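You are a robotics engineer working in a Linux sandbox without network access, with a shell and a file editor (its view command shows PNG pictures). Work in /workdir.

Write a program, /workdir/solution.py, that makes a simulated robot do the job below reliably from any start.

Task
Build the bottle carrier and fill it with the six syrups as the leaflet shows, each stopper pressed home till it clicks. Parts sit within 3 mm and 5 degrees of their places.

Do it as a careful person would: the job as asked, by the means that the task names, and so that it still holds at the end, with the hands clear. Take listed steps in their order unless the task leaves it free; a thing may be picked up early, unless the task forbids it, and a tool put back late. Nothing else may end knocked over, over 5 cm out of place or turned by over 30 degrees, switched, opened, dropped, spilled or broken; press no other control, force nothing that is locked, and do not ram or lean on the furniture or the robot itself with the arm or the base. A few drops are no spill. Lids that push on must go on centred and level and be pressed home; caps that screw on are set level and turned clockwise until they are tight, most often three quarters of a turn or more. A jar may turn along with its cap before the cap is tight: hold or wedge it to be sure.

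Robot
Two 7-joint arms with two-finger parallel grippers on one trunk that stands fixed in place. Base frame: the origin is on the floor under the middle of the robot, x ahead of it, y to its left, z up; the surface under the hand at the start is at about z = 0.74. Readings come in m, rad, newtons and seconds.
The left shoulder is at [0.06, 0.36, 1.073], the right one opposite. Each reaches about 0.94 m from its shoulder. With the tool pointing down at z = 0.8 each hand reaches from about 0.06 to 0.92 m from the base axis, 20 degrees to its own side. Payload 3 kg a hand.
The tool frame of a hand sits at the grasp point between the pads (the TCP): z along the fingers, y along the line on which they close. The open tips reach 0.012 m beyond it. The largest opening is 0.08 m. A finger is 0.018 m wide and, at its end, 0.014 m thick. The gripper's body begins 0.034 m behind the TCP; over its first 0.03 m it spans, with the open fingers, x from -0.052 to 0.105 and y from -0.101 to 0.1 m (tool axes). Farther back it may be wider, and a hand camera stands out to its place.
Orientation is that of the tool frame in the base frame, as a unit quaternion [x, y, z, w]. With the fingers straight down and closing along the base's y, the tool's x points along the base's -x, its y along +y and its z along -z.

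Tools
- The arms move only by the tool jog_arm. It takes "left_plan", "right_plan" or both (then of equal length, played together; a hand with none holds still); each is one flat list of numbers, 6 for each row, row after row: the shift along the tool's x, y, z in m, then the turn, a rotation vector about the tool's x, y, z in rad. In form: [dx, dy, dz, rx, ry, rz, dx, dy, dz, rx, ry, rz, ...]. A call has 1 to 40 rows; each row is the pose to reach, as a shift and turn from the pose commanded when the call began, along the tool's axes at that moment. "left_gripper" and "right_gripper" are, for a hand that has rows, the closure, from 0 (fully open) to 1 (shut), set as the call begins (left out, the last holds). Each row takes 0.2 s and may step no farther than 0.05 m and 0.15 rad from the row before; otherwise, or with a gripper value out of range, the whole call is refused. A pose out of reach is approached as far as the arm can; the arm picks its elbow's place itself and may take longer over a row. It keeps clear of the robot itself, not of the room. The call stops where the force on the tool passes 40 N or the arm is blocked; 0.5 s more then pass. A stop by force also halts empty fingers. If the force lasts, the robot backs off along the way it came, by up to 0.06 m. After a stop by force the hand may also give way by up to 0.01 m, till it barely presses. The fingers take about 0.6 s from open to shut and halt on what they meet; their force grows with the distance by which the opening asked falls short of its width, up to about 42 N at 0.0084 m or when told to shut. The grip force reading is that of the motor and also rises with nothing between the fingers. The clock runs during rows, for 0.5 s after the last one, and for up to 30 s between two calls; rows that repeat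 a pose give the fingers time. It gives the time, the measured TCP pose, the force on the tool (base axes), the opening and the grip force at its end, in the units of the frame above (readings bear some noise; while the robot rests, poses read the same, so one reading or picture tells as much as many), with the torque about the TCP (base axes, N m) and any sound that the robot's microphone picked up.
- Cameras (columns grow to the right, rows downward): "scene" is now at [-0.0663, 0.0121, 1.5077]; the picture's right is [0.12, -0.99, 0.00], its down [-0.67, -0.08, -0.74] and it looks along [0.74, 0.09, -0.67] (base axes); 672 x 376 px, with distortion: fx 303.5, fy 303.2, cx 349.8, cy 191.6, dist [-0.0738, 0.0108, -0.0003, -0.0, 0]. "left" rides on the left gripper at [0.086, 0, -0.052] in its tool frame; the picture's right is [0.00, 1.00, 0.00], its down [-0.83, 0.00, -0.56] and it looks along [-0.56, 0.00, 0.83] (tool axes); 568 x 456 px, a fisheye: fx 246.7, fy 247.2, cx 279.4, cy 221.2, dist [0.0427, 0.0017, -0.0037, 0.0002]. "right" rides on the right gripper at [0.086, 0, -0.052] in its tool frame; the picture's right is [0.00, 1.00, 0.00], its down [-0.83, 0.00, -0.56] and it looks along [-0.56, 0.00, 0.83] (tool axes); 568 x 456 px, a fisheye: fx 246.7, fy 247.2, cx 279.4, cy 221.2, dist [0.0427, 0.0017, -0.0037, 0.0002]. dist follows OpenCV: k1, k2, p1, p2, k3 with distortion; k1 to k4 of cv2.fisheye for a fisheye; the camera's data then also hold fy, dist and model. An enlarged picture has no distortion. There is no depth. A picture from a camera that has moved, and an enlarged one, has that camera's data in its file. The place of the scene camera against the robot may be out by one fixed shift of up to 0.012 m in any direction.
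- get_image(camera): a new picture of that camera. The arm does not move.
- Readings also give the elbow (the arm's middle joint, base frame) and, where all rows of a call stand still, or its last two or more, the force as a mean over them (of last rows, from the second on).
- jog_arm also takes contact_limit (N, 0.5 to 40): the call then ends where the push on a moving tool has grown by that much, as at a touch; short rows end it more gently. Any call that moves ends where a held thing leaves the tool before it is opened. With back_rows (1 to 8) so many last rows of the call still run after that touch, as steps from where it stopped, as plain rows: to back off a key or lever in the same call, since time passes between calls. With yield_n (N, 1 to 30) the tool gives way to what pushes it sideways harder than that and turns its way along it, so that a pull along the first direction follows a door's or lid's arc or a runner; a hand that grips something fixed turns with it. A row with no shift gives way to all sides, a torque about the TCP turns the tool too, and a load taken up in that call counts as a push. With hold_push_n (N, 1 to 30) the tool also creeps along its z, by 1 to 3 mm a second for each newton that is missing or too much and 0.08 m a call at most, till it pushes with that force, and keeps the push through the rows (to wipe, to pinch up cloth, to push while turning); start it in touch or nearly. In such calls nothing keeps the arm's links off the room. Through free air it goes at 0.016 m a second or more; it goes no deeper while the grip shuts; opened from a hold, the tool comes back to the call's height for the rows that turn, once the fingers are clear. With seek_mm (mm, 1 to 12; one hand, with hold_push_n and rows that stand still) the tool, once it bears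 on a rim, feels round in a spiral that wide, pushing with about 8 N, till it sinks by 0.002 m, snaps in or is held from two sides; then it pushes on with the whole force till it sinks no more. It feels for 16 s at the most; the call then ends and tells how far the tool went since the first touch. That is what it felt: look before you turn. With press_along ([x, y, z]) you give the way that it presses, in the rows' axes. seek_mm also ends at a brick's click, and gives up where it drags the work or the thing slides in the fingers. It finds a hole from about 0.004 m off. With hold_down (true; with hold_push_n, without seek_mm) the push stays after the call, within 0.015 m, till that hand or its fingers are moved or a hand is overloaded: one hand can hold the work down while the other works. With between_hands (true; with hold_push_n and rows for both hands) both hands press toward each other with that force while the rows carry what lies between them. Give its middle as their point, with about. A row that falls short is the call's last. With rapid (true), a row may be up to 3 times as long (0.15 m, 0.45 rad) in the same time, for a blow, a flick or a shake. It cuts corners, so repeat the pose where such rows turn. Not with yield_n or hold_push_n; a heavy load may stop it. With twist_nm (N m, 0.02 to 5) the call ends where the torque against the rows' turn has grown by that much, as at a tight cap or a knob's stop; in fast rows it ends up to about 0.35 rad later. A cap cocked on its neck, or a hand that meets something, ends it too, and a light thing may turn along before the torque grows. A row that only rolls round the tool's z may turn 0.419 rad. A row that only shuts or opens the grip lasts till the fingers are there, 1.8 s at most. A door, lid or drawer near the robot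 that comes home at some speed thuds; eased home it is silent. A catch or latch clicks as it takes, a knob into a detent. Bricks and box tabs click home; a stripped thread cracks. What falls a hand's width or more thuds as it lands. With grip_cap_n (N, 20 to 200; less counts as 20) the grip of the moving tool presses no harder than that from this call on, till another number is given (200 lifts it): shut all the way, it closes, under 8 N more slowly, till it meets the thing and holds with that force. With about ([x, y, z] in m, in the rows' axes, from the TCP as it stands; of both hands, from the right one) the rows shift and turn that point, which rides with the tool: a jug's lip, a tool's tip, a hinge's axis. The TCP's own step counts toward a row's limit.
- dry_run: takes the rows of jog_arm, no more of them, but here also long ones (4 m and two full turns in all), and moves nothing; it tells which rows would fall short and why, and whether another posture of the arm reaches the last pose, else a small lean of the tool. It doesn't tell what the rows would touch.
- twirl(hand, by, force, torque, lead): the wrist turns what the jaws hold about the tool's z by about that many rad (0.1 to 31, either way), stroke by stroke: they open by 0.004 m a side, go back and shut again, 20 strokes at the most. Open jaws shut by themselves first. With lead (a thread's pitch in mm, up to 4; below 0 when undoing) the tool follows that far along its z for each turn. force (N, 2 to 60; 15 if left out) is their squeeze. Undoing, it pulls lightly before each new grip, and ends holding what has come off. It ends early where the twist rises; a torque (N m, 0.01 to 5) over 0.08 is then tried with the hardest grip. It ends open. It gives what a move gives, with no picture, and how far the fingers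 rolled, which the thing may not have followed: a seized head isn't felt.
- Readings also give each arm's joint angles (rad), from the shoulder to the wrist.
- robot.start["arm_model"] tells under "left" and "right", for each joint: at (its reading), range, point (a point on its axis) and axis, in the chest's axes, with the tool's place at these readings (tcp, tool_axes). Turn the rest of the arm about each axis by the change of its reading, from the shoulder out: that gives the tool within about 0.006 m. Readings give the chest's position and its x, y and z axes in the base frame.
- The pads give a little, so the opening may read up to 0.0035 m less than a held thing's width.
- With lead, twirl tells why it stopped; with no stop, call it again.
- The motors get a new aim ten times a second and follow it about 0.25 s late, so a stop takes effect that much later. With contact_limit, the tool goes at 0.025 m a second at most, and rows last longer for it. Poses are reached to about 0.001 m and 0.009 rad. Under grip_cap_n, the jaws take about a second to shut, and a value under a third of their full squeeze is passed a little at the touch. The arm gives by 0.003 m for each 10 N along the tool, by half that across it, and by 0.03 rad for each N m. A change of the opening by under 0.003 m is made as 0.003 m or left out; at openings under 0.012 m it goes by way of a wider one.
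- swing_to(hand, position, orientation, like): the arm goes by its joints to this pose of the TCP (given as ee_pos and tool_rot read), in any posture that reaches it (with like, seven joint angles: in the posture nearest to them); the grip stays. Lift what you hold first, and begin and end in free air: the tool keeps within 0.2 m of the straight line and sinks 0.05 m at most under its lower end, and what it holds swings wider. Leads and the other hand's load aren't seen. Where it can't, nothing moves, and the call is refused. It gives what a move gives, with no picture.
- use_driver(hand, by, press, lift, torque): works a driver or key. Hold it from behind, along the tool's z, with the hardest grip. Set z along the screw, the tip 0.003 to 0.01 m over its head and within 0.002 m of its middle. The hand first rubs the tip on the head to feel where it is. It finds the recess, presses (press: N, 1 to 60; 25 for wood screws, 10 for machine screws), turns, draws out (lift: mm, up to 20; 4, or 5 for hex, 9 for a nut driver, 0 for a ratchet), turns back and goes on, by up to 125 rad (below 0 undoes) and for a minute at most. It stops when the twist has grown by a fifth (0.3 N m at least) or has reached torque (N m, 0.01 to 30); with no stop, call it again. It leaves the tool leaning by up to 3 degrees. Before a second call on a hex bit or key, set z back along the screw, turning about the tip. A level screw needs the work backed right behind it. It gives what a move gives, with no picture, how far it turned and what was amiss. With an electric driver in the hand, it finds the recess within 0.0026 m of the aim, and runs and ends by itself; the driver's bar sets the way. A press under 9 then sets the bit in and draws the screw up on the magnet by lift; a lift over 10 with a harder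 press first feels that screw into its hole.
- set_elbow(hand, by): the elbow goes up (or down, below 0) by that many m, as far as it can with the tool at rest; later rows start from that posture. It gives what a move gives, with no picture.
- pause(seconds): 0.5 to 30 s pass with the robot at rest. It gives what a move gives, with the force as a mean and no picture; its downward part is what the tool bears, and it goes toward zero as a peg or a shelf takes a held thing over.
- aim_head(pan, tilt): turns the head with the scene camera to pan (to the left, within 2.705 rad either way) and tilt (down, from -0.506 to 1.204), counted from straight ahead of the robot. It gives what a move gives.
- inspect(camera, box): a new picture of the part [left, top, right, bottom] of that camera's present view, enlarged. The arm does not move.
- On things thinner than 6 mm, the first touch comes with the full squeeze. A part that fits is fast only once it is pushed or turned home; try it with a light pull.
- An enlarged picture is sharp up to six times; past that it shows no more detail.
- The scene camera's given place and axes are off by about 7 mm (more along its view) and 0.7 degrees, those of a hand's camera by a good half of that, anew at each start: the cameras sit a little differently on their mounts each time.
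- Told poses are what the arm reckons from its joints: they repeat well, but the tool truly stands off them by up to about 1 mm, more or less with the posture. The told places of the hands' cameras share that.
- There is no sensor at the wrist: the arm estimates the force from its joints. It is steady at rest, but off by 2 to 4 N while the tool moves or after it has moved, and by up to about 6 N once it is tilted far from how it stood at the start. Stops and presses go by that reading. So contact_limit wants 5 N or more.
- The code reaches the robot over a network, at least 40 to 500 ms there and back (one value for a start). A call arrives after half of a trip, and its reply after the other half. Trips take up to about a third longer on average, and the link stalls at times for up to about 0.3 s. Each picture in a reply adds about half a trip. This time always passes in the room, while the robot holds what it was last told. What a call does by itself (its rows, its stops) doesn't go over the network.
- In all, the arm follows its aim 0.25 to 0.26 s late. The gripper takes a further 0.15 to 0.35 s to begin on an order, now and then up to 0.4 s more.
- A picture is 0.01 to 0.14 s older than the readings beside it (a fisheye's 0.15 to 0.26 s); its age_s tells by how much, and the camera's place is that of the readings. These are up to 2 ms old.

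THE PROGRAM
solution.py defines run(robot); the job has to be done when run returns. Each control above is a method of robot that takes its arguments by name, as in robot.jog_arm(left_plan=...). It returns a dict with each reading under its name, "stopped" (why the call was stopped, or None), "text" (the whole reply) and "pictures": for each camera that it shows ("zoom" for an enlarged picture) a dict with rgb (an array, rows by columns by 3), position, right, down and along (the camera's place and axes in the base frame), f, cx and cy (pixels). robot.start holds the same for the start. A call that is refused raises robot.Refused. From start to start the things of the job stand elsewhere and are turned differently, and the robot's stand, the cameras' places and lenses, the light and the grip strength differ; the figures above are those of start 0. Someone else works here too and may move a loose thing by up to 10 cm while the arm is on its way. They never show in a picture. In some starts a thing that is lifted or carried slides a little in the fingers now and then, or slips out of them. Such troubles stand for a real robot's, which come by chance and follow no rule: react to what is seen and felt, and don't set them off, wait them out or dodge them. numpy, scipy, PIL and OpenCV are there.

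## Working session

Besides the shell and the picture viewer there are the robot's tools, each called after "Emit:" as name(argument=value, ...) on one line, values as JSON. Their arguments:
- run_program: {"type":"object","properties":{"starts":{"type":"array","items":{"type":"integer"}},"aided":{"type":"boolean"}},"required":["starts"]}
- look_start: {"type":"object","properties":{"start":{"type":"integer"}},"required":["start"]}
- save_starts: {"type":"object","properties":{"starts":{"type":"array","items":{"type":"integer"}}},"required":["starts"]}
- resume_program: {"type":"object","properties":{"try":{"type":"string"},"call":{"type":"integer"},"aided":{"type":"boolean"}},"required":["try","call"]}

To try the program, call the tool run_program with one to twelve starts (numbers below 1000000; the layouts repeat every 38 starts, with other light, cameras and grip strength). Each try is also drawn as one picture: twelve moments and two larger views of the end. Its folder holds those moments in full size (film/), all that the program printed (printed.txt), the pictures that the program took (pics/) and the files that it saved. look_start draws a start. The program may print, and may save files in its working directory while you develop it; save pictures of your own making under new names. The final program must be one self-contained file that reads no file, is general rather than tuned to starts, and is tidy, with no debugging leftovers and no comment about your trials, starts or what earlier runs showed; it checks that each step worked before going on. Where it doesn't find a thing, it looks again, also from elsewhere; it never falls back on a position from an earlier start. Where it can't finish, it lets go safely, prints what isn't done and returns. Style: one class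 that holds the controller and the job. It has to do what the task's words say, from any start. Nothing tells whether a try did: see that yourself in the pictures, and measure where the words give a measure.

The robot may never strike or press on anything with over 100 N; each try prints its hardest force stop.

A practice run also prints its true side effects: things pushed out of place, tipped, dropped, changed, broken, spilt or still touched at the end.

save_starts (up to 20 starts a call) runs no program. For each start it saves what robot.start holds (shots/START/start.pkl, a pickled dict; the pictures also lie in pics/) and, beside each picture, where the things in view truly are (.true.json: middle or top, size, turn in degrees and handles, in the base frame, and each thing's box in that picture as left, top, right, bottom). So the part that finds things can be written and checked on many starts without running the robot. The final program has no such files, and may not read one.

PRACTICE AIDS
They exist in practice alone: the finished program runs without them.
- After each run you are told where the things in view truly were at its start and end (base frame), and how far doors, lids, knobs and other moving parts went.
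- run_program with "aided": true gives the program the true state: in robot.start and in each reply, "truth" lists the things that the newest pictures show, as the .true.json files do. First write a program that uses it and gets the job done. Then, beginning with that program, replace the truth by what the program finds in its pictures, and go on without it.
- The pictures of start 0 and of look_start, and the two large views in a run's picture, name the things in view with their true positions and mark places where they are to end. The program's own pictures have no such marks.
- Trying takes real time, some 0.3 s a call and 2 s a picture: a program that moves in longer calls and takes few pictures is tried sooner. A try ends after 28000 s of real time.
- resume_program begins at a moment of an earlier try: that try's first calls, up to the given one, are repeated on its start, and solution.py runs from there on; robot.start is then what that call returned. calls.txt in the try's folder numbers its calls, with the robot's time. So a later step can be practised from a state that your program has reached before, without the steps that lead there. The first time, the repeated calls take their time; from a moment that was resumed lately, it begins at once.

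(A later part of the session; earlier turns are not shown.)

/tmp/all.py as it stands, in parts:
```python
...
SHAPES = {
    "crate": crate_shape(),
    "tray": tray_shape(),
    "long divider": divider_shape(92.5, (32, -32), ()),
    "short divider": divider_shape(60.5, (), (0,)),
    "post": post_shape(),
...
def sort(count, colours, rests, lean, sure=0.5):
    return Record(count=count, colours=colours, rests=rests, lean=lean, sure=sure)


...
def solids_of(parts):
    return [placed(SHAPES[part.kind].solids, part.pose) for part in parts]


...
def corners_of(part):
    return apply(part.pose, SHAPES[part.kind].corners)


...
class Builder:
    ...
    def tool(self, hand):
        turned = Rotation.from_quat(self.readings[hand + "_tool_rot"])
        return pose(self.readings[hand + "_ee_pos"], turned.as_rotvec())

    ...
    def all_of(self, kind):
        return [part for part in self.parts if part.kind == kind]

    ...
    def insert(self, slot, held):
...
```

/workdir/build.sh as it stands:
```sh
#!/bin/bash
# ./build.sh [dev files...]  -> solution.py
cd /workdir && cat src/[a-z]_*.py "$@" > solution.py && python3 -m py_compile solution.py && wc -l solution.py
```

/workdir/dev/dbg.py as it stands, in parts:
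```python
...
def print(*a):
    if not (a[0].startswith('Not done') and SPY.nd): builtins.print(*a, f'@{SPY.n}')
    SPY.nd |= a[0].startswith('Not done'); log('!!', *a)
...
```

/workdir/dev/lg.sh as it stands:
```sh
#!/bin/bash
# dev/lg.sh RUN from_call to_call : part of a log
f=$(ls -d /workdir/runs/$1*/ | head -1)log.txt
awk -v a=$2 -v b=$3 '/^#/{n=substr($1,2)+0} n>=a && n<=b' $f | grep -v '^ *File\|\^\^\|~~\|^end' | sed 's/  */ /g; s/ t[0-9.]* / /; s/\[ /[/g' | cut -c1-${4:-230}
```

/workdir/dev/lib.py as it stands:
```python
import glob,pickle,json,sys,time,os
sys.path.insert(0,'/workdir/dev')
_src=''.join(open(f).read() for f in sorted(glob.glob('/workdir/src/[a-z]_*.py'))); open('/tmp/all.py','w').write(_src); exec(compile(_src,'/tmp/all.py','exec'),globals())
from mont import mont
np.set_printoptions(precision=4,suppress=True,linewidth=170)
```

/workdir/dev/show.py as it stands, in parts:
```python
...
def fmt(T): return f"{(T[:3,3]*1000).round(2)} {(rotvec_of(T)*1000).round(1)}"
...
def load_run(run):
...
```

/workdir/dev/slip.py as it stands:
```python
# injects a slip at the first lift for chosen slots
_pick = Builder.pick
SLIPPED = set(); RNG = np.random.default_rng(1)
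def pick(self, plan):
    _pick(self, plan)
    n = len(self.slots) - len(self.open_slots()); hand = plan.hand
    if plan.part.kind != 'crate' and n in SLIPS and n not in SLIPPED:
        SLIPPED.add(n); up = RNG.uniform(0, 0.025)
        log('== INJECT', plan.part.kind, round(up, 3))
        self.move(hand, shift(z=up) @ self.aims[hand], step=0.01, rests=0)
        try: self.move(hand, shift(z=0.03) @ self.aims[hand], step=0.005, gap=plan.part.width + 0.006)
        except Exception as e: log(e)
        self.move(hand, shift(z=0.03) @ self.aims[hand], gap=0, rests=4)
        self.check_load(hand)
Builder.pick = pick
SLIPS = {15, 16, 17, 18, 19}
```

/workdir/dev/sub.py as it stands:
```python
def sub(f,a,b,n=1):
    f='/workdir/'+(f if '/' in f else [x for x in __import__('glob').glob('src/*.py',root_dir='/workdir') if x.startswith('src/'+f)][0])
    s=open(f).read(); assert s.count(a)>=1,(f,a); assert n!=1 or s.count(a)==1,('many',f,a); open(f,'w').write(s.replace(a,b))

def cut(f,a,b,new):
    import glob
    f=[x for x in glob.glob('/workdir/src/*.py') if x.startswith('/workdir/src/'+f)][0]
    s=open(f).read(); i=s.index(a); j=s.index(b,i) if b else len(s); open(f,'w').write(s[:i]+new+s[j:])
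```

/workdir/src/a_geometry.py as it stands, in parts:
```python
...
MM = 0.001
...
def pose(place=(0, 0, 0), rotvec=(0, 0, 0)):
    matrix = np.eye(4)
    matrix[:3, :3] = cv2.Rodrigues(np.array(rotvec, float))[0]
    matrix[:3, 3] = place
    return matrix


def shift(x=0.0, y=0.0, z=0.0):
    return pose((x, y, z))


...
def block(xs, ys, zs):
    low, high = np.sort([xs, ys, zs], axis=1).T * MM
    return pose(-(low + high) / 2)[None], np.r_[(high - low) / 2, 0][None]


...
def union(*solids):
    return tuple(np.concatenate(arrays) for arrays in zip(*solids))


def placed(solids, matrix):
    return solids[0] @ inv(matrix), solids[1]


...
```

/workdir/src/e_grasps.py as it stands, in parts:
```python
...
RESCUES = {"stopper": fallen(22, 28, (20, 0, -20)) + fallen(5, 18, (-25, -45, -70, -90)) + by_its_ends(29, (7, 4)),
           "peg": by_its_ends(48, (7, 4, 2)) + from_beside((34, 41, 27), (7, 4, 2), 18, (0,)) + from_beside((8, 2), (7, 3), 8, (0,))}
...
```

```bash
cd /workdir && python3 - <<'E'
import sys; sys.path.insert(0,'/workdir/dev')
from sub import sub,cut
sub('e', 'if bend > -0.1 and abs(roll) < 2.72:', 'if bend > 0.5 * tool[2, 2] and abs(roll) < 2.72:')
E
./build.sh; cd dev; (timeout 550 python3 fake.py 0 1 2 3 4 5 6 7 > /tmp/r5.txt 2>&1 &  timeout 550 python3 fake.py 8 9 10 11 12 13 14 15 19 > /tmp/r6.txt 2>&1; wait); diff <(cat /tmp/r3.txt /tmp/r4.txt | sed 's|/[0-9]*s$||') <(cat /tmp/r5.txt /tmp/r6.txt | sed 's|/[0-9]*s$||'); for i in 1 2; do timeout 200 python3 rescue3.py $i 10 > /tmp/r$i.txt 2>&1 & done; wait; cat /tmp/r[12].txt | grep 'q[0-9]\|XXX'
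```

```text
1623 solution.py
13c13
< 6 cr0.0/90 lo0.6/78 sh0.4/78 sh1.1/58 bo0.0/90 bo0.5/72 bo0.0/90 bo0.0/90 bo0.0/90 bo0.5/80 st0.0/90 st0.0/90 st0.1/90 st0.6/78 st0.8/78 st2.1/46 po6.3/-12 po5.3/-12k-0.1 pe3.1/0 pe1.2/27 ro0.0/16 924s/427/e42
---
> 6 cr0.0/90 lo0.6/78 sh0.4/78 sh1.1/58 bo0.0/90 bo0.5/72 bo0.0/90 bo0.0/90 bo0.0/90 bo0.5/80 st0.0/90 st0.0/90 st0.1/90 st0.6/78 st0.8/78 st2.2/54 po6.3/-12 po5.3/-12k-0.1 pe3.1/0 pe1.2/27 ro0.0/16 917s/423/e40
right [ 586. -195.  754.] 0 pe1.1/0 laid[791. -79. 752.][-1. -0.  0.] pe2.1/27 4s q7:23 fore:67 hand:6
right [ 588. -236.  753.] 84 XXX no peg can be reached 1s
left [ 655. -185.  753.] 53 XXX no peg can be reached 1s
right [ 586. -195.  754.] 0 pe1.1/0 laid[791. -79. 752.][-1. -0.  0.] pe2.1/27 4s q7:23 fore:67 hand:6
left [ 650. -279.  753.] 72 XXX no peg can be reached 0s
right [ 652. -230.  753.] 152 pe1.8/27 1s q7:11 fore:95 hand:6
```

```bash
cd /workdir/dev; (timeout 280 python3 reach.py 13:0.795:0.16 13:0.795:0.0 6:0.795:0.17 7:0.795:0.0 12:0.795:0.08 > /tmp/r1.txt 2>&1 & timeout 280 python3 reach.py 9:0.795:0.17 14:0.795:0.0 10:0.795:0.17 0:0.725:0.0 1:0.725:0.17 > /tmp/r2.txt 2>&1; wait); cat /tmp/r[12].txt | sed 's/bo0.[0-9]\/[0-9]* //g'; cd ..; EXTRA=dev/slip.py python3 dev/res.py 022_start49 440 "b.build()"
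```

```text
13:0.795:0.16 cr0.7/78 lo1.8/78 sh0.8/68 sh1.8/58 bo1.3/72 st0.0/90 st0.0/90 st0.0/90 st0.4/78 st1.2/62 st2.8/46 po1.1/14 po3.7/-12 pe3.1/0 pe1.5/27 ro0.6/16 883s/398/e38/21s
     q2:11@post16 fore:44@stopper12 hand:7@rod19 sw-:-7@long divider0 sw+:-90@post16
13:0.795:0.0 cr0.7/78 lo0.5/78 sh0.4/78 sh0.9/68 st0.3/78 st0.0/90 st0.1/90 st1.0/62 st1.4/54 st3.8/46 po0.9/14 po3.4/-12 pe3.1/0 pe1.3/27 ro0.0/16 880s/401/e43/22s
     q2:11@stopper14 fore:27@stopper14 hand:6@peg18 sw-:5@post16 sw+:-84@post16
6:0.795:0.17 cr0.1/90 lo2.1/78 sh1.4/68 sh2.4/58 bo1.3/72 st0.0/90 st0.0/90 st0.2/90 st0.4/78 st0.9/62 st2.0/46 po6.8/-24 po5.4/-12k-0.1 pe3.1/0 pe1.2/27 ro0.0/16 935s/427/e43/23s
     q2:21@post16 fore:29@stopper14 hand:8@peg17 sw-:-7@peg17 sw+:-82@post16
7:0.795:0.0 cr0.6/78 lo0.5/78 sh0.4/78 sh0.9/68 st0.3/78 st0.0/90 st0.0/90 st0.8/78 st1.2/62 st3.4/46 po6.3/-12 po3.3/-12 pe3.2/0 pe1.1/27 ro0.0/16 942s/433/e46/19s
     q2:15@stopper14 fore:20@stopper14 hand:5@peg18 sw-:-14@long divider0 sw+:-82@post16
12:0.795:0.08 cr0.2/90 lo0.8/78 sh0.4/78 sh1.3/58 st0.0/90 st0.0/90 st0.1/90 st0.4/78 st1.0/62 st2.5/46 po6.4/-12 po4.0/-12 pe3.2/0 pe1.8/27 ro0.0/16 931s/427/e43/18s
     q2:19@post16 fore:36@stopper14 hand:7@peg18 sw-:-1@post15 sw+:-85@post16
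9:0.795:0.17 cr0.0/90 lo2.4/78 sh0.9/68 sh2.1/58 bo1.0/72 st0.0/90 st0.0/90 st0.1/90 st0.3/78 st0.9/62 st2.0/54 po1.2/20 po3.9/-24 pe3.1/0 pe1.2/27 ro0.4/16 883s/396/e37/21s
     fore:43@stopper14 hand:8@peg17 sw-:7@peg17 sw+:-69@peg18
14:0.795:0.0 cr0.7/78 lo0.4/78 sh0.4/78 sh0.8/78 st0.3/78 st0.0/90 st0.0/90 st0.8/70 st1.2/62 st3.3/46 po6.3/-12 po3.9/-12 pe3.1/0 pe1.2/27 ro0.0/16 919s/424/e41/23s
     q2:13@stopper14 fore:28@stopper14 hand:7@peg18 sw-:-14@long divider0 sw+:-83@post16
10:0.795:0.17 cr0.0/90 lo1.7/78 sh0.9/68 sh1.9/58 bo1.1/72 st0.0/90 st0.0/90 st0.4/78 st0.3/78 st1.0/62 st2.4/46 po6.8/-12 po3.3/0 pe3.2/0 pe1.2/27 ro0.3/16 944s/434/e45/23s
     fore:45@stopper14 hand:8@peg17 sw-:-1@post16 sw+:-76@post15
0:0.725:0.0 cr0.2/90 lo0.4/78 sh0.4/78 sh0.3/78 st0.0/90 st0.0/90 st0.0/90 st0.0/90 st0.3/78 st1.0/62 po1.0/14 po3.0/0 pe3.2/0 pe1.3/27 ro0.0/16 851s/393/e37/16s
     fore:46@stopper14 hand:8@peg17 sw-:-3@post16 sw+:-82@post16
1:0.725:0.17 cr0.0/90 lo0.5/78 sh0.5/78 sh0.8/68 st0.0/90 st0.0/90 st0.0/90 st0.0/90 st0.2/90 st0.8/78 po5.7/-24 po3.3/0 pe3.1/0 pe1.2/27 ro0.0/16 903s/412/e42/18s
     q2:16@post16 fore:49@peg17 hand:8@peg17 sw-:-6@post16 sw+:-87@post16
1741 solution.py
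022_start49 440
```

Emit:
resume_program(try="022_start49", call=440, aided=true)

```text
start 49: the program ran to its end; ended at 1898 s after 557 calls; force stops 0; side effects: none; picture: runs/027_start49/film.png
truly, at the start (base frame, m): carrier crate middle [0.769, 0.086, 0.77], turned -19.0 degrees; handle post middle [0.778, -0.219, 0.762], turned -1.0 degrees; locking peg middle [0.613, -0.191, 0.761], turned -91.0 degrees; short divider middle [0.668, -0.064, 0.78], turned -1.0 degrees; handle post middle [0.749, -0.403, 0.746], turned 172.0 degrees; locking peg middle [0.612, -0.276, 0.761], turned -91.0 degrees; short divider middle [0.824, -0.067, 0.78], turned -1.0 degrees; long divider middle [0.775, -0.106, 0.78], turned -1.0 degrees; handle rod middle [0.774, -0.147, 0.764], turned -1.0 degrees; raspberry syrup bottle middle [0.611, 0.519, 0.826], turned -88.0 degrees; raspberry syrup bottle middle [0.791, 0.526, 0.826], turned -88.0 degrees; quince syrup bottle middle [0.701, 0.523, 0.826], turned -88.0 degrees; quince syrup bottle middle [0.704, 0.428, 0.826], turned -88.0 degrees; mint syrup bottle middle [0.794, 0.431, 0.826], turned -88.0 degrees; mint syrup bottle middle [0.615, 0.424, 0.826], turned -88.0 degrees; cork stopper middle [0.612, 0.349, 0.758], turned -88.0 degrees
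truly, at the end (base frame, m): carrier crate middle [0.645, 0.122, 0.77], turned -90.0 degrees; handle post middle [0.644, 0.225, 0.868], turned 47.0 degrees; locking peg middle [0.788, -0.086, 0.753], turned 164.0 degrees; short divider middle [0.644, 0.154, 0.784], turned 0.0 degrees; handle post middle [0.646, 0.019, 0.868], turned 4.0 degrees; locking peg middle [0.644, 0.244, 0.778], turned 90.0 degrees; short divider middle [0.645, 0.09, 0.784], turned 0.0 degrees; long divider middle [0.645, 0.122, 0.784], turned 90.0 degrees; handle rod middle [0.774, -0.147, 0.764], turned -1.0 degrees; raspberry syrup bottle middle [0.678, 0.186, 0.83], turned -156.0 degrees; raspberry syrup bottle middle [0.613, 0.185, 0.83], turned -155.0 degrees; quince syrup bottle middle [0.677, 0.122, 0.83], turned -110.0 degrees; quince syrup bottle middle [0.614, 0.121, 0.83], turned -132.0 degrees; mint syrup bottle middle [0.614, 0.057, 0.83], turned -134.0 degrees; mint syrup bottle middle [0.677, 0.058, 0.83], turned -111.0 degrees; cork stopper middle [0.677, 0.122, 0.913], turned -111.0 degrees
Trouble: the post slipped out of the fingers. @480
Trouble: the post slipped out of the fingers. @550
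Trouble: the peg slipped out of the fingers. @640
Trouble: the peg slipped out of the fingers. @728
Trouble: no peg can be reached. @759
Trouble: no peg can be reached. @840
Trouble: the peg was not where the fingers went for it. @913
Trouble: the peg was not where the fingers went for it. @990
Not done: a peg is not fitted. @996
```

```bash
cd /workdir; dev/lg.sh 027_start49 710 996 200 | grep -v "set_elbow" | grep -n "==\|!!\|^ crate\|fit.* peg\|cl\|g[1-5][0-9]" | sed 's/crate.*stopp\[[^]]*\][0-9.]* //' | cut -c1-190 | head -90
```

```text
1:#710 l n1 [0.6444 0.2605 0.7788] F[-1.1 3.1 3.4] g16.7/42.8 
2:#711 l n5 [0.6444 0.2605 0.7786] F[-1.0 2.9 2.1] g26.9/0.2 {'g': 0.67}
3:#712 l n4 [0.6441 0.2764 0.8098] F[1.1 1.4 1.2] g26.9/0.1 
4: fit50 peg 0.97 d[0.4 0.3 -0.2][1. 0. 2.]
7:== fill @714 peg
8:== pick @714 right peg cost 2.01 slope 27 [-10.6 0. 41. ] [0.61 -0.22 0.77 0.49 -0.02 1.52] stretch 0.479
9:#715 l n25 [0.5207 0.4793 1.0998] F[-0.5 0.8 2.6] g26.9/0.1 
10:#717 l n2 [0.5204 0.4802 1.0999] F[-0.5 1.5 4.7] g26.9/0.2 
11:#718 r n19 [0.6145 -0.2194 0.8219] F[-1.3 -1.5 -0.4] g37.7/0.1 {'g': 0.52}
12:#720 r n2 [0.6132 -0.2195 0.822] F[-1.3 -1.4 -0.3] g37.7/0.1 
13: fit54 peg 0.88 d[1.1 0.1 -0.2][8. -0. -4.]
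14:#722 r n1 [0.6143 -0.2198 0.8019] F[-0.5 -1.2 -1.0] g27.5/0.1 {'g': 0.65}
15:#723 r n9 [0.6149 -0.2195 0.7721] F[-1.0 -0.4 -0.6] g27.5/0.2 {'cl': 8}
16:#724 r n5 [0.6149 -0.2195 0.7721] F[-1.0 -0.4 -0.5] g16.3/42.4 {'g': 1.0}
17:#725 r n5 [0.6153 -0.2192 0.7919] F[0.6 -3.0 -0.7] g16.3/43.2 
18:== INJECT peg 0.024
19:#726 r n3 [0.6147 -0.2192 0.8156] F[-0.2 -2.0 -0.9] g16.3/42.6 
20:#727 r n8 [0.6147 -0.2197 0.8451] F[-0.7 -1.3 -2.3] g22.4/0.1 {'g': 0.72}
22:!! Trouble: the peg slipped out of the fingers.
24:== survey @729
44: crate[644 122 771]0.78 tray[735 424 752]0.57 tray[742 -181 752]0.56 long [644 122 785]0.68 short[644 155 786]0.70 short[644 90 786]0.70 bottl[613 58 835]0.69 bottl[613 122 834]0.66 bottl
45:== place_crate @759
46:== fill @759 peg
47:!! Trouble: no peg can be reached.
48:== survey @759
69: crate[644 122 771]0.78 tray[735 424 752]0.57 tray[742 -181 752]0.56 long [644 122 785]0.68 short[644 155 785]0.70 short[644 90 785]0.70 bottl[613 58 834]0.69 bottl[613 122 834]0.66 bottl
70:== place_crate @791
71:== fill @791 peg
72:== pick @791 right peg cost 1.59 slope 0 [-10. 0. 24.] [0.61 -0.27 0.77 -0.08 0. -0.03] stretch 0.486
76: fit56 peg 0.76 d[1.5 -0.8 0.5][-36. 2. 12.]
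77:#797 r n1 [0.6133 -0.2662 0.7955] F[-1.8 -1.6 -0.4] g58.1/0.2 {'g': 0.28}
78:#798 r n9 [0.6131 -0.2661 0.7659] F[-0.7 -0.9 0.5] g58.1/0.0 {'cl': 8}
79:#799 r n5 [0.6131 -0.2661 0.7659] F[-0.6 -1.1 0.3] g46.2/42.9 {'g': 1.0}
80:#800 r n5 [0.6133 -0.2666 0.7859] F[-0.4 -1.1 -1.2] g46.2/43.1 
81:== put_down @800 right 
82:#801 r n20 [0.7895 -0.0801 0.8459] F[-1.6 -2.1 0.6] g46.2/42.9 
83:#803 r n3 [0.7901 -0.0798 0.7931] F[0.3 -2.4 -0.7] g46.2/43.3 
84:#804 r n18 [0.7897 -0.0804 0.777] F[-2.0 -2.2 0.5] g46.2/42.8 {'cl': 6} stopped in row 11 (right hand): TOUCH
85:#805 r n5 [0.7897 -0.0804 0.777] F[-2.0 -2.1 0.4] g56.4/0.0 {'g': 0.3}
86:#806 r n4 [0.7897 -0.0894 0.81] F[-2.0 -0.1 -0.7] g56.4/0.1 
87:== survey @806
88:#807 r n19 [0.5187 -0.4797 1.0996] F[-0.1 -0.3 0.0] g56.4/0.0 
89:#808 r n1 [0.519 -0.4792 1.0997] F[0.4 -0.8 0.0] g56.4/0.0 
91:#811 r n2 [0.5201 -0.4801 1.0999] F[0.9 -1.9 -0.9] g56.4/0.1 
110: crate[645 122 771]0.78 tray[735 424 752]0.57 tray[742 -181 752]0.56 long [645 122 785]0.68 short[644 155 785]0.70 short[645 90 785]0.70 bottl[614 58 834]0.69 bottl[614 122 834]0.66 bott
111:!! Trouble: no peg can be reached.
112:== survey @840
153: crate[644 122 771]0.78 tray[735 424 752]0.57 tray[742 -181 752]0.56 long [644 122 785]0.68 short[644 155 785]0.70 short[644 90 785]0.70 bottl[613 58 834]0.69 bottl[613 122 834]0.66 bott
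154:== place_crate @905
155:== fill @905 peg
156:== pick @905 right peg cost 1.61 slope 0 [-10. 0. 24.] [0.79 -0.09 0.76 0.25 -0.07 1.29] stretch 0.671
159: fit58 peg 0.53 d[0.9 -0.2 2.5][3. 9. 18.]
160:#909 r n1 [0.7878 -0.0872 0.7929] F[-0.5 -1.8 -0.1] g58.1/0.1 {'g': 0.28}
161:#910 r n9 [0.7883 -0.0879 0.7725] F[-0.9 -0.6 1.0] g58.1/0.0 {'cl': 8} stopped in row 8 (right hand): TOUCH
162:#911 r n1 [0.7882 -0.0878 0.7726] F[-0.7 -0.9 0.7] g58.1/0.0 
163:#912 r n5 [0.7882 -0.0877 0.7726] F[-1.0 -0.5 0.6] g58.1/0.2 {'g': 0.28}
164:#913 r n2 [0.7881 -0.087 0.7931] F[-0.1 -1.4 -2.4] g58.1/0.2 
165:!! Trouble: the peg was not where the fingers went for it.
166:#914 r n8 [0.7889 -0.0888 1.0796] F[-0.7 -0.6 -2.8] g58.1/0.0 
167:== survey @914
168:#915 r n15 [0.5209 -0.4799 1.0994] F[0.9 -2.5 0.4] g58.1/0.1 
169:#916 r n1 [0.521 -0.48 1.1003] F[0.6 -2.1 -0.5] g58.1/0.1 
171:#919 r n2 [0.5205 -0.4797 1.1] F[-1.1 -1.8 -0.5] g58.1/0.0 
209: crate[644 122 771]0.78 tray[735 424 752]0.57 tray[742 -181 752]0.56 long [645 122 785]0.68 short[644 155 785]0.70 short[644 90 785]0.70 bottl[614 58 834]0.69 bottl[613 122 834]0.66 bott
210:== place_crate @981
211:== fill @981 peg
212:== pick @981 right peg cost 1.38 slope 0 [-10. 0. 24.] [0.79 -0.09 0.76 0.25 -0.07 1.29] stretch 0.670
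216: fit60 peg 0.51 d[1. -0.6 0.1][-1. -5. -0.]
217:#986 r n1 [0.7873 -0.0881 0.7932] F[0.6 -2.5 -1.0] g58.1/0.0 {'g': 0.28}
218:#987 r n9 [0.7884 -0.0889 0.7722] F[-0.1 -3.2 -0.5] g58.1/0.3 {'cl': 8} stopped in row 8 (right hand): TOUCH
219:#988 r n1 [0.7882 -0.0887 0.7723] F[0.0 -3.3 -0.2] g58.1/0.8 
220:#989 r n5 [0.7882 -0.0887 0.7723] F[-0.2 -3.2 -0.3] g58.1/0.1 {'g': 0.28}
221:#990 r n2 [0.7866 -0.0872 0.7932] F[-1.0 -1.1 -0.4] g58.1/0.0 
222:!! Trouble: the peg was not where the fingers went for it.
223:#991 r n8 [0.7869 -0.0877 1.0801] F[0.1 -1.8 -2.2] g58.1/0.0 
224:#992 r n15 [0.52 -0.4805 1.1001] F[-0.8 -2.7 0.3] g58.1/0.2 
225:#993 r n1 [0.5199 -0.4802 1.1004] F[-0.8 -2.5 -0.4] g58.1/0.0 
227:#996 r n2 [0.5201 -0.4802 1.1001] F[0.2 -1.5 -2.6] g58.1/0.1 
228:!! Not done: a peg is not fitted.
229:!! Not done: a rod is not fitted.
```

```bash
cd /workdir && cat dev/crop.py; ls runs/027_start49/pics | sed -n '/^7[3-6]\|^9[0-9][0-9]/p' | head -30; grep "^   crate" runs/027_start49/log.txt | sed 's/.*rod\[/rod[/' | tail -6; python3 - <<'E'
import sys; sys.path.insert(0,'/workdir/dev')
from show import *
d,view=load_run('027_start49')
for k,st in d['states'].items():
    if k>700: print(k,[(fmt(p.pose),p.pose[:3,2].round(2)) for p in st['parts'] if p.kind=='peg' and p.pose[1,3]<0])
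E
```

```text
# python3 crop.py RUN:call:x:y:size ... : crops of the last overviews before that call
from show import *
ims=[]
for a in sys.argv[1:]:
    run,call,x,y,sz=a.split(':'); d,view=load_run(run); x,y,sz=float(x),float(y),float(sz)
    I=[i for i,v in enumerate(d['views']) if v['call']<=int(call) and v['camera'][2,3]>1.16 and v['picture']['f']<450][-12:]
    v=view(min(I[::-1],key=lambda i:norm(d['views'][i]['camera'][:2,3]-(x-.05,y))))
    G=np.stack(np.meshgrid(np.linspace(y+sz,y-sz,600),np.linspace(x+sz,x-sz,600)),-1)[...,::-1]
    ims.append(np.clip(sample(v.image,project(v,np.dstack([G,np.full((600,600),.75)]))),0,255).astype(np.uint8)[...,::-1].copy())
mont(ims,len(ims),600)
732_zoom.json
732_zoom.png
743_zoom.json
743_zoom.png
748_zoom.json
748_zoom.png
761_zoom.json
761_zoom.png
762_zoom.json
762_zoom.png
765_zoom.json
765_zoom.png
766_zoom.json
766_zoom.png
902_zoom.json
902_zoom.png
911_zoom.json
911_zoom.png
914_zoom.json
914_zoom.png
918_zoom.json
918_zoom.png
928_zoom.json
928_zoom.png
931_zoom.json
931_zoom.png
934_zoom.json
934_zoom.png
943_zoom.json
943_zoom.png
rod[ 774 -146  764]0.71 peg[ 615 -202  762]0.68 peg[ 611 -275  762]0.66
rod[ 773 -146  763]0.68 peg[ 612 -267  754]0.62
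rod[ 773 -146  764]0.71 peg[ 612 -267  756]0.62
rod[ 773 -146  764]0.69 peg[787 -85 752]0.56
rod[ 774 -146  764]0.75 peg[787 -84 751]0.61
rod[ 774 -146  765]0.75 peg[787 -85 754]0.63
714 [('[ 616.07 -178.33  762.35] [ 1258.3  1199.3 -1234.9]', array([-0.05, -1.  , -0.02]))]
759 [('[ 610.74 -291.17  756.11] [-1231.2  1279.   1146. ]', array([ 0.04,  1.  , -0.07]))]
791 [('[ 611.04 -290.93  757.54] [-1243.   1285.2  1143.8]', array([ 0.03,  1.  , -0.08]))]
905 [('[810.39 -91.16 750.82] [-2062.7   292.4  2076.8]', array([-0.96,  0.28,  0.01]))]
981 [('[810.26 -91.28 753.36] [-2061.4   294.9  2075.2]', array([-0.96,  0.28,  0.01]))]
```

```bash
cd /workdir/dev && python3 crop.py 027_start49:905:0.76:-0.1:0.15 027_start49:791:0.66:-0.27:0.12
```

```text
(no output)
```

View /tmp/a.png

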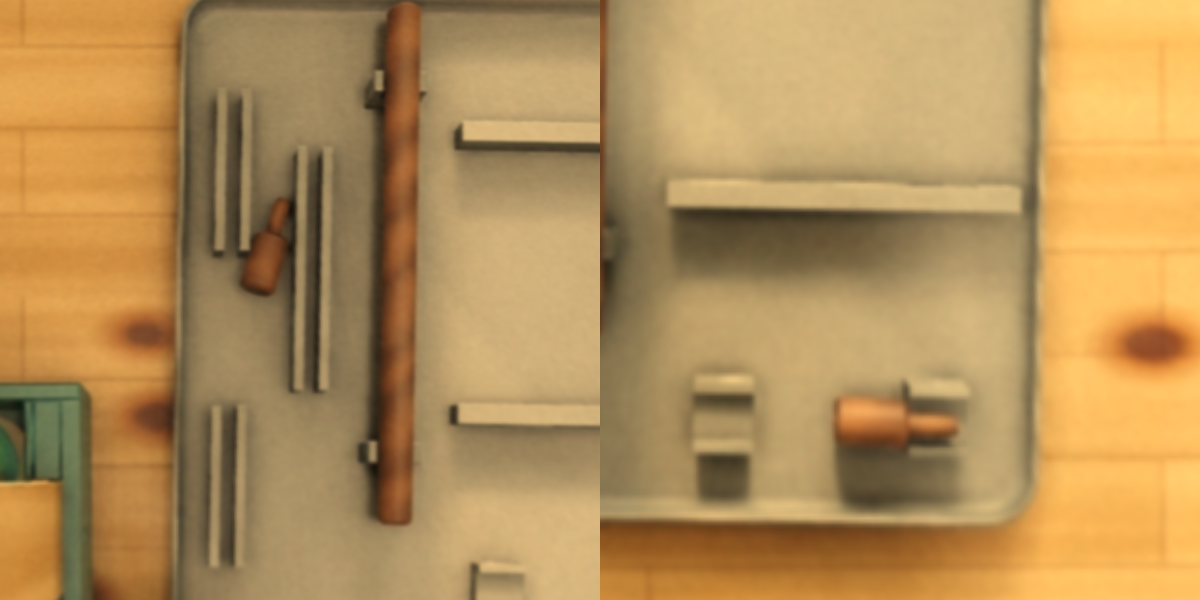

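```bash
cd /workdir && python3 - <<'E'
import sys; sys.path.insert(0,'/workdir/dev')
from sub import sub,cut
sub('g', '''        """Poses in which a part of that kind could rest so on free spots of the table or of a tray."""
        obstacles, points = self.obstacles(), SHAPES[kind].points
''', '''        """Poses in which a part of that kind could rest so on free spots, not among the racks of the right tray."""
        racks = [block(*np.sort(corners_of(tray) / MM, axis=0)[[0, -1]].T + [[0], [0], [10]])
                 for tray in self.all_of("tray") if tray.pose[1, 3] < self.crate.pose[1, 3]]
        obstacles, points = union(self.obstacles(), *racks), SHAPES[kind].points
''')
sub('g', 'np.arange(0, 0.5, 0.04), (0.17', 'np.arange(0, 0.55, 0.04), (0.17')
sub('g', '''        racks = [block(*np.sort(corners_of(tray) / MM, axis=0)[[0, -1]].T + [[0], [0], [10]])
                 for tray in self.all_of("tray") if tray.pose[1, 3] < self.crate.pose[1, 3]]
''', '''        trays = [tray for tray in self.all_of("tray") if tray.pose[1, 3] < self.crate.pose[1, 3]]
        racks = [placed(solids, shift(z=0.008)) for solids in solids_of(trays)]
''')
E
./build.sh; cd dev;  for i in 1 2; do timeout 300 python3 rescue3.py $i 6 > /tmp/r$i.txt 2>&1 & done; wait; cat /tmp/r[12].txt
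```

```text
1625 solution.py
right [ 586. -195.  754.] 0 pe1.1/0 laid[ 791. -359.  748.][-1. -0.  0.] pe2.2/27 4s fore:95 hand:6
right [ 588. -236.  753.] 84 XXX no peg can be reached 0s
left [ 586. -232.  753.] 90 pe1.3/0 laid[ 779. -359.  748.][ 1.  0. -0.] pe4.0/0 5s fore:53 hand:7
right [ 639. -225.  753.] -3 pe2.2/27 1s fore:94 hand:6
left [ 668. -228.  753.] 97 pe3.9/0 2s fore:53 hand:7
left [ 645. -216.  753.] 52 pe1.0/0 laid[ 779. -359.  748.][ 1.  0. -0.] pe4.0/0 5s fore:53 hand:7
right [ 586. -195.  754.] 0 pe1.1/0 laid[ 791. -359.  748.][-1. -0.  0.] pe2.2/27 4s fore:95 hand:6
left [ 650. -279.  753.] 72 XXX no peg can be reached 0s
right [ 628. -174.  753.] 106 pe1.4/0 laid[ 791. -359.  748.][-1. -0.  0.] pe2.2/27 4s fore:94 hand:6
right [ 659. -197.  753.] 96 pe2.5/0 laid[625. 425. 752.][ 0.  1. -0.] pe4.0/0 6s fore:94 hand:-3
left [ 655. -237.  753.] 120 pe3.0/27 1s fore:35 hand:6
right [ 652. -230.  753.] 152 pe1.8/27 1s q7:11 fore:95 hand:6
```

```bash
cd /workdir && sed -i 's/^SLIPS = .*/SLIPS = {17, 18, 19}/' dev/slip.py && EXTRA=dev/slip.py python3 dev/res.py 022_start49 440 "b.build()"
```

```text
1743 solution.py
022_start49 440
```

Emit:
resume_program(try="022_start49", call=440, aided=true)

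```text
start 49: the program ran to its end; ended at 1951 s after 659 calls; force stops 0; side effects: none; picture: runs/028_start49/film.png
truly, at the start (base frame, m): carrier crate middle [0.769, 0.086, 0.77], turned -19.0 degrees; handle post middle [0.778, -0.219, 0.762], turned -1.0 degrees; locking peg middle [0.613, -0.191, 0.761], turned -91.0 degrees; short divider middle [0.668, -0.064, 0.78], turned -1.0 degrees; handle post middle [0.749, -0.403, 0.746], turned 172.0 degrees; locking peg middle [0.612, -0.276, 0.761], turned -91.0 degrees; short divider middle [0.824, -0.067, 0.78], turned -1.0 degrees; long divider middle [0.775, -0.106, 0.78], turned -1.0 degrees; handle rod middle [0.774, -0.147, 0.764], turned -1.0 degrees; raspberry syrup bottle middle [0.611, 0.519, 0.826], turned -88.0 degrees; raspberry syrup bottle middle [0.791, 0.526, 0.826], turned -88.0 degrees; quince syrup bottle middle [0.701, 0.523, 0.826], turned -88.0 degrees; quince syrup bottle middle [0.704, 0.428, 0.826], turned -88.0 degrees; mint syrup bottle middle [0.794, 0.431, 0.826], turned -88.0 degrees; mint syrup bottle middle [0.615, 0.424, 0.826], turned -88.0 degrees; cork stopper middle [0.612, 0.349, 0.758], turned -88.0 degrees
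truly, at the end (base frame, m): carrier crate middle [0.645, 0.123, 0.77], turned -90.0 degrees; handle post middle [0.644, 0.226, 0.868], turned 90.0 degrees; locking peg middle [0.646, 0.0, 0.778], turned -89.0 degrees; short divider middle [0.645, 0.155, 0.784], turned 0.0 degrees; handle post middle [0.646, 0.019, 0.868], turned -89.0 degrees; locking peg middle [0.644, 0.245, 0.778], turned 91.0 degrees; short divider middle [0.645, 0.091, 0.784], turned 0.0 degrees; long divider middle [0.645, 0.123, 0.784], turned 90.0 degrees; handle rod middle [0.646, 0.123, 0.965], turned 90.0 degrees; raspberry syrup bottle middle [0.678, 0.187, 0.83], turned -156.0 degrees; raspberry syrup bottle middle [0.613, 0.186, 0.83], turned -155.0 degrees; quince syrup bottle middle [0.677, 0.123, 0.83], turned -110.0 degrees; quince syrup bottle middle [0.614, 0.122, 0.83], turned -132.0 degrees; mint syrup bottle middle [0.615, 0.058, 0.83], turned -134.0 degrees; mint syrup bottle middle [0.678, 0.059, 0.83], turned -111.0 degrees; cork stopper middle [0.677, 0.123, 0.913], turned -111.0 degrees
Trouble: the peg slipped out of the fingers. @554
Trouble: the peg slipped out of the fingers. @637
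Trouble: the rod slipped out of the fingers. @720
Trouble: the rod does not go in. @853
Trouble: the rod does not go in. @998
```

```bash
cd /workdir; grep "TRUE" runs/028_start49/log.txt; dev/lg.sh 028_start49 748 853 170 | grep -v "set_elbow" | sed 's/crate.*stopp\[[^]]*\][0-9.]* //' | cut -c1-170 | head -120
```

```text
TRUE po1.3 pe1.4 sh0.0 po1.0 pe1.0 sh0.0 lo0.0 ro1.4 bo1.0 bo1.2 bo0.0 bo1.4 bo2.2[-0.8 -2.  -0. ] bo1.0
#748 r n6 [0.6699 -0.18 1.101] F[0.3 -2.5 0.4] g79.9/0.1 {'g': 0.0}
#749 r n2 [0.6701 -0.1805 1.1006] F[0.2 -3.3 1.5] g79.9/0.1 
#751 r n6 [0.6699 -0.4003 1.1007] F[0.1 0.3 0.7] g79.9/0.1 {'g': 0.0}
#752 r n2 [0.6698 -0.4003 1.1006] F[0.2 -0.3 1.0] g79.9/0.1 
 crate[645 123 771]0.78 tray[735 424 752]0.57 tray[742 -181 752]0.56 long [645 123 785]0.68 short[644 155 785]0.70 short[645 90 785]0.70 bottl[614 58 834]0.69 bottl[614 1
== place_crate @753
== fill @753 rod
== pick @753 right rod cost 0.05 slope 16 [-0. 0. 238.] [0.66 -0.14 0.76 -0.01 -0.28 -0.02] stretch 0.519
#754 r n23 [0.6626 -0.1967 0.897] F[-0.1 -2.1 0.8] g36.0/0.0 {'g': 0.55}
#755 r n6 [0.6609 -0.1423 0.8442] F[-0.1 -2.2 0.1] g36.0/0.0 {'g': 0.55}
#757 r n2 [0.661 -0.1416 0.8145] F[-1.3 -2.4 1.1] g36.0/0.0 
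 fit71 rod 0.89 d[1.1 -0.6 0.8][-0. -5. 0.]
#759 r n1 [0.6624 -0.1428 0.7945] F[0.0 -2.6 0.3] g26.2/0.0 {'g': 0.68}
#760 r n9 [0.6618 -0.1425 0.7647] F[-0.1 -1.3 0.7] g26.2/0.1 {'cl': 8}
#761 r n5 [0.6618 -0.1427 0.7647] F[0.3 -1.9 0.4] g14.6/43.7 {'g': 1.0}
#762 r n5 [0.662 -0.143 0.7842] F[0.9 -1.1 -1.5] g14.6/43.2 
== insert @762 rod 
== watch @762 left
#763 l n14 [0.5217 0.3548 1.0735] F[-0.5 0.6 1.9] g79.9/0.0 {'g': 0.0}
#765 l n2 [0.5218 0.3552 1.0741] F[0.4 1.5 1.7] g79.9/0.0 
#766 r n27 [0.6475 -0.2457 1.0091] F[-0.5 -2.2 -0.7] g14.6/43.2 
#768 r n3 [0.648 -0.2453 0.9662] F[0.6 -3.0 -1.8] g14.6/42.8 
 fit73 crate 1.00 d[0.4 1.2 1.6][0. -0. -2.]
 fit75 crate side 0.90 d[-2. -0.3 2.8][-2. 1. 3.]
 fit76 rod in hand 0.74 d[-0.2 0. 0.2][-0. 1. -1.]
 fit78 post 0.86 d[-0.2 0.1 1.4][-7. -0. -3.]
 fit80 post 0.93 d[0.5 -0.9 0.7][5. 8. 3.]
#772 r n6 [0.6454 -0.2287 0.9686] F[-1.1 -2.2 -1.7] g14.6/43.0 {'cl': 7}
 fit82 crate 0.98 d[0. -0.2 1.8][1. -0. 0.]
 fit84 crate side 0.91 d[-1.8 -0.6 2.8][-2. 1. 3.]
 fit85 rod in hand 0.73 d[-0. -0. 0.][0. 0. 0.]
 fit87 post 0.81 d[0.1 -0.2 -0.1][1. -0. -4.]
 fit89 post 0.94 d[0.5 -0.6 -0.3][-3. -2. 3.]
#776 r n1 [0.6463 -0.2298 0.9695] F[-1.2 -1.9 -2.3] g14.6/42.6 
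#777 r n40 [0.6463 -0.1056 0.969] F[1.0 -1.5 -1.3] g14.6/42.8 {'cl': 7}
#778 r n25 [0.6456 -0.024 0.9683] F[-1.2 -3.7 -2.8] g14.6/42.9 {'cl': 7}
 fit91 crate 0.84 d[-0.8 -0.4 0.5][-0. -0. 1.]
 fit93 crate side 0.94 d[-0.8 0.6 2.1][-2. 1. 4.]
 fit94 rod in hand 0.86 d[0.1 0. -0. ][0. 1. 0.]
 fit96 post 0.83 d[0. 1.1 0.2][-12. 1. -3.]
 fit98 post 0.91 d[0.5 -0.5 -0. ][-2. -2. 4.]
#782 r n2 [0.6449 -0.0207 0.9679] F[-0.5 -2.2 -0.9] g14.6/42.5 {'cl': 7}
 fit100 crate 0.91 d[0.5 0.2 0.5][-1. -0. 0.]
 fit102 crate side 0.91 d[-1.3 0.9 2. ][-1. 1. 5.]
 fit103 rod in hand 0.83 d[0.1 -0. -0.1][0. -4. 2.]
 fit105 post 0.83 d[-0.2 -1.5 -0.2][12. -1. -5.]
 fit107 post 0.89 d[0.4 -0.4 -0.3][-3. -1. 1.]
#786 r n1 [0.6464 -0.0206 0.9665] F[-1.7 -2.7 0.3] g14.6/42.9 
#787 r n17 [0.6465 -0.0145 0.9667] F[-1.0 -5.9 0.2] g14.6/43.0 {'cl': 7} stopped in row 12 (right hand): TOUCH
 fit109 crate 0.93 d[0. 0. 0.7][-1. -0. -2.]
 fit111 crate side 0.91 d[-1.2 0.5 2.3][-1. 0. 3.]
 fit112 rod in hand 0.91 d[-0.3 -0. 0.2][-0. 4. -1.]
 fit114 post 0.84 d[0.4 -0. -0.4][1. 1. -2.]
 fit116 post 0.91 d[0.8 1. 0.2][-26. -4. 7.]
#791 r n5 [0.6458 -0.0276 0.9666] F[-1.7 -1.8 -0.5] g14.6/42.7 
 fit118 crate 0.89 d[-0.3 -0.2 0.5][-1. 0. -0.]
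 fit120 crate side 0.91 d[-1.2 1. 2.1][-1. 1. 3.]
 fit121 rod in hand 0.85 d[0.2 0. -0.1][-0. 0. -1.]
 fit123 post 0.84 d[-0.1 -0.9 0.4][11. 1. -2.]
 fit125 post 0.94 d[-0.8 -1.3 -0.2][25. 2. -0.]
#795 r n3 [0.6449 -0.0211 0.9665] F[-0.5 -2.4 2.4] g14.6/43.2 {'cl': 7}
 fit127 crate 0.85 d[0.6 0.1 0.7][-0. -0. 1.]
 fit129 crate side 0.90 d[-1.4 0.8 2. ][-0. 0. 3.]
 fit130 rod in hand 0.80 d[-0. -0. 0.][0. -0. 0.]
 fit132 post 0.83 d[-0.3 2.6 -0. ][-31. -3. -3.]
 fit134 post 0.91 d[0.2 -0.2 -0.1][-2. -1. -2.]
#799 r n1 [0.6451 -0.0205 0.9664] F[-1.0 -3.9 4.4] g14.6/43.1 
#800 r n17 [0.6457 -0.0145 0.9664] F[-0.4 -4.6 1.7] g14.6/42.8 {'cl': 7} stopped in row 12 (right hand): TOUCH
 fit136 crate 0.75 d[-0.1 0.1 0.6][-0. -0. -1.]
 fit138 crate side 0.91 d[-1.1 0.5 2. ][-2. 0. 2.]
 fit139 rod in hand 0.90 d[-0.1 -0. 0. ][0. -2. 1.]
 fit141 post 0.87 d[0.3 -0.3 0.1][9. 2. -1.]
 fit143 post 0.92 d[0.8 1.1 0. ][-23. -3. 3.]
#804 r n5 [0.6442 -0.0261 0.966] F[0.8 0.0 4.0] g14.6/43.3 
 fit145 crate 0.96 d[0.2 0.2 0.6][-0. 0. -2.]
 fit147 crate side 0.89 d[-1.8 1. 2.1][-0. 1. 1.]
 fit148 rod in hand 0.83 d[0.2 0. -0.1][-0. 1. -2.]
 fit150 post 0.84 d[-0.3 -2.6 -0.5][40. -3. -5.]
 fit152 post 0.93 d[-1. -1.1 -0. ][25. 2. 0.]
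#808 r n3 [0.6446 -0.0212 0.9665] F[-1.2 -0.9 -0.5] g14.6/42.8 {'cl': 7}
 fit154 crate 0.91 d[-0.2 -0.1 0.6][-0. -0. 2.]
 fit156 crate side 0.91 d[-1.6 0.8 2.1][-1. 1. 3.]
 fit157 rod in hand 0.83 d[0. -0. -0.][1. -1. 2.]
 fit159 post 0.81 d[0.3 2.2 0.2][-33. 2. -3.]
 fit161 post 0.92 d[0.4 -0.1 -0. ][-2. 1. -2.]
#812 r n1 [0.6445 -0.0204 0.9664] F[-0.8 -0.7 -1.1] g14.6/43.2 
#813 r n17 [0.6449 -0.0127 0.9663] F[-0.1 -1.2 -0.2] g14.6/42.9 {'cl': 7} stopped in row 11 (right hand): TOUCH
 fit163 crate 0.91 d[-0.4 0.2 0.5][-1. -0. 2.]
 fit165 crate side 0.95 d[-1. 0.8 2.2][-2. 0. 4.]
 fit166 rod in hand 0.85 d[-0.2 -0. 0. ][-0. -7. -0.]
 fit168 post 0.85 d[-0.1 -0.9 0.2][3. 0. -2.]
 fit170 post 0.94 d[1. 0.7 0.1][-15. 3. 1.]
#817 r n5 [0.6447 -0.0291 0.9664] F[0.3 -2.4 -1.3] g14.6/43.2 
 fit172 crate 0.84 d[0.5 -0.4 0.5][-1. -0. -2.]
 fit174 crate side 0.89 d[-1.4 0.6 1.8][-1. 1. 3.]
 fit175 rod in hand 0.77 d[0.1 0.1 -0.1][-1. 1. -3.]
 fit177 post 0.86 d[0. 0.2 -0. ][0. -0. -2.]
 fit179 post 0.92 d[-0.8 -0.5 -0. ][14. -4. 3.]
#821 r n4 [0.6471 -0.0213 0.9671] F[-1.3 -1.4 0.3] g14.6/43.2 {'cl': 7}
 fit181 crate 0.79 d[-0.1 0.6 0.8][-1. -0. -0.]
 fit183 crate side 0.89 d[-1.5 0.6 2.4][-1. 0. 3.]
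 fit184 rod in hand 0.85 d[0. 0. -0.][0. 1. 0.]
 fit186 post 0.86 d[0.9 0.9 0.1][-13. 7. -3.]
 fit188 post 0.91 d[-0.1 -0. 0. ][-2. -1. -1.]
#825 r n2 [0.6491 -0.0202 0.9678] F[-0.5 -1.7 -0.4] g14.6/43.2 {'cl': 7}
 fit190 crate 0.80 d[-0.2 -0.3 0.6][-1. -0. 0.]
 fit192 crate side 0.90 d[-1.4 0.7 2.2][-1. 0. 3.]
 fit193 rod in hand 0.87 d[-0.1 -0. 0. ][-0. -0. -0.]
 fit195 post 0.85 d[0.8 -0.1 0.4][3. 9. -0.]
 fit197 post 0.90 d[0.1 0. -0. ][1. 1. 1.]
#829 r n1 [0.6491 -0.0202 0.9677] F[-0.3 -1.7 -0.4] g14.6/42.7 
#830 r n17 [0.6492 -0.0145 0.9678] F[-0.2 -4.6 0.3] g14.6/43.2 {'cl': 7} stopped in row 12 (right hand): TOUCH
 fit199 crate 0.88 d[-0.2 -0.1 0.8][-1. -0. 1.]
 fit201 crate side 0.91 d[-1. 0.3 2.2][-1. -0. 4.]
 fit202 rod in hand 0.87 d[-0.1 -0. -0. ][1. -4. 2.]
 fit204 post 0.85 d[0.1 -0.6 -0.1][6. 1. -1.]
 fit206 post 0.92 d[0.8 0.8 -0.1][-23. -1. -0.]
#834 r n5 [0.6485 -0.0274 0.9684] F[-1.4 -0.1 -2.0] g14.6/43.1 
 fit208 crate 0.86 d[-0.1 0.4 0.8][-0. -0. -1.]
 fit210 crate side 0.90 d[-1.5 0.9 2.5][-1. 1. 3.]
```

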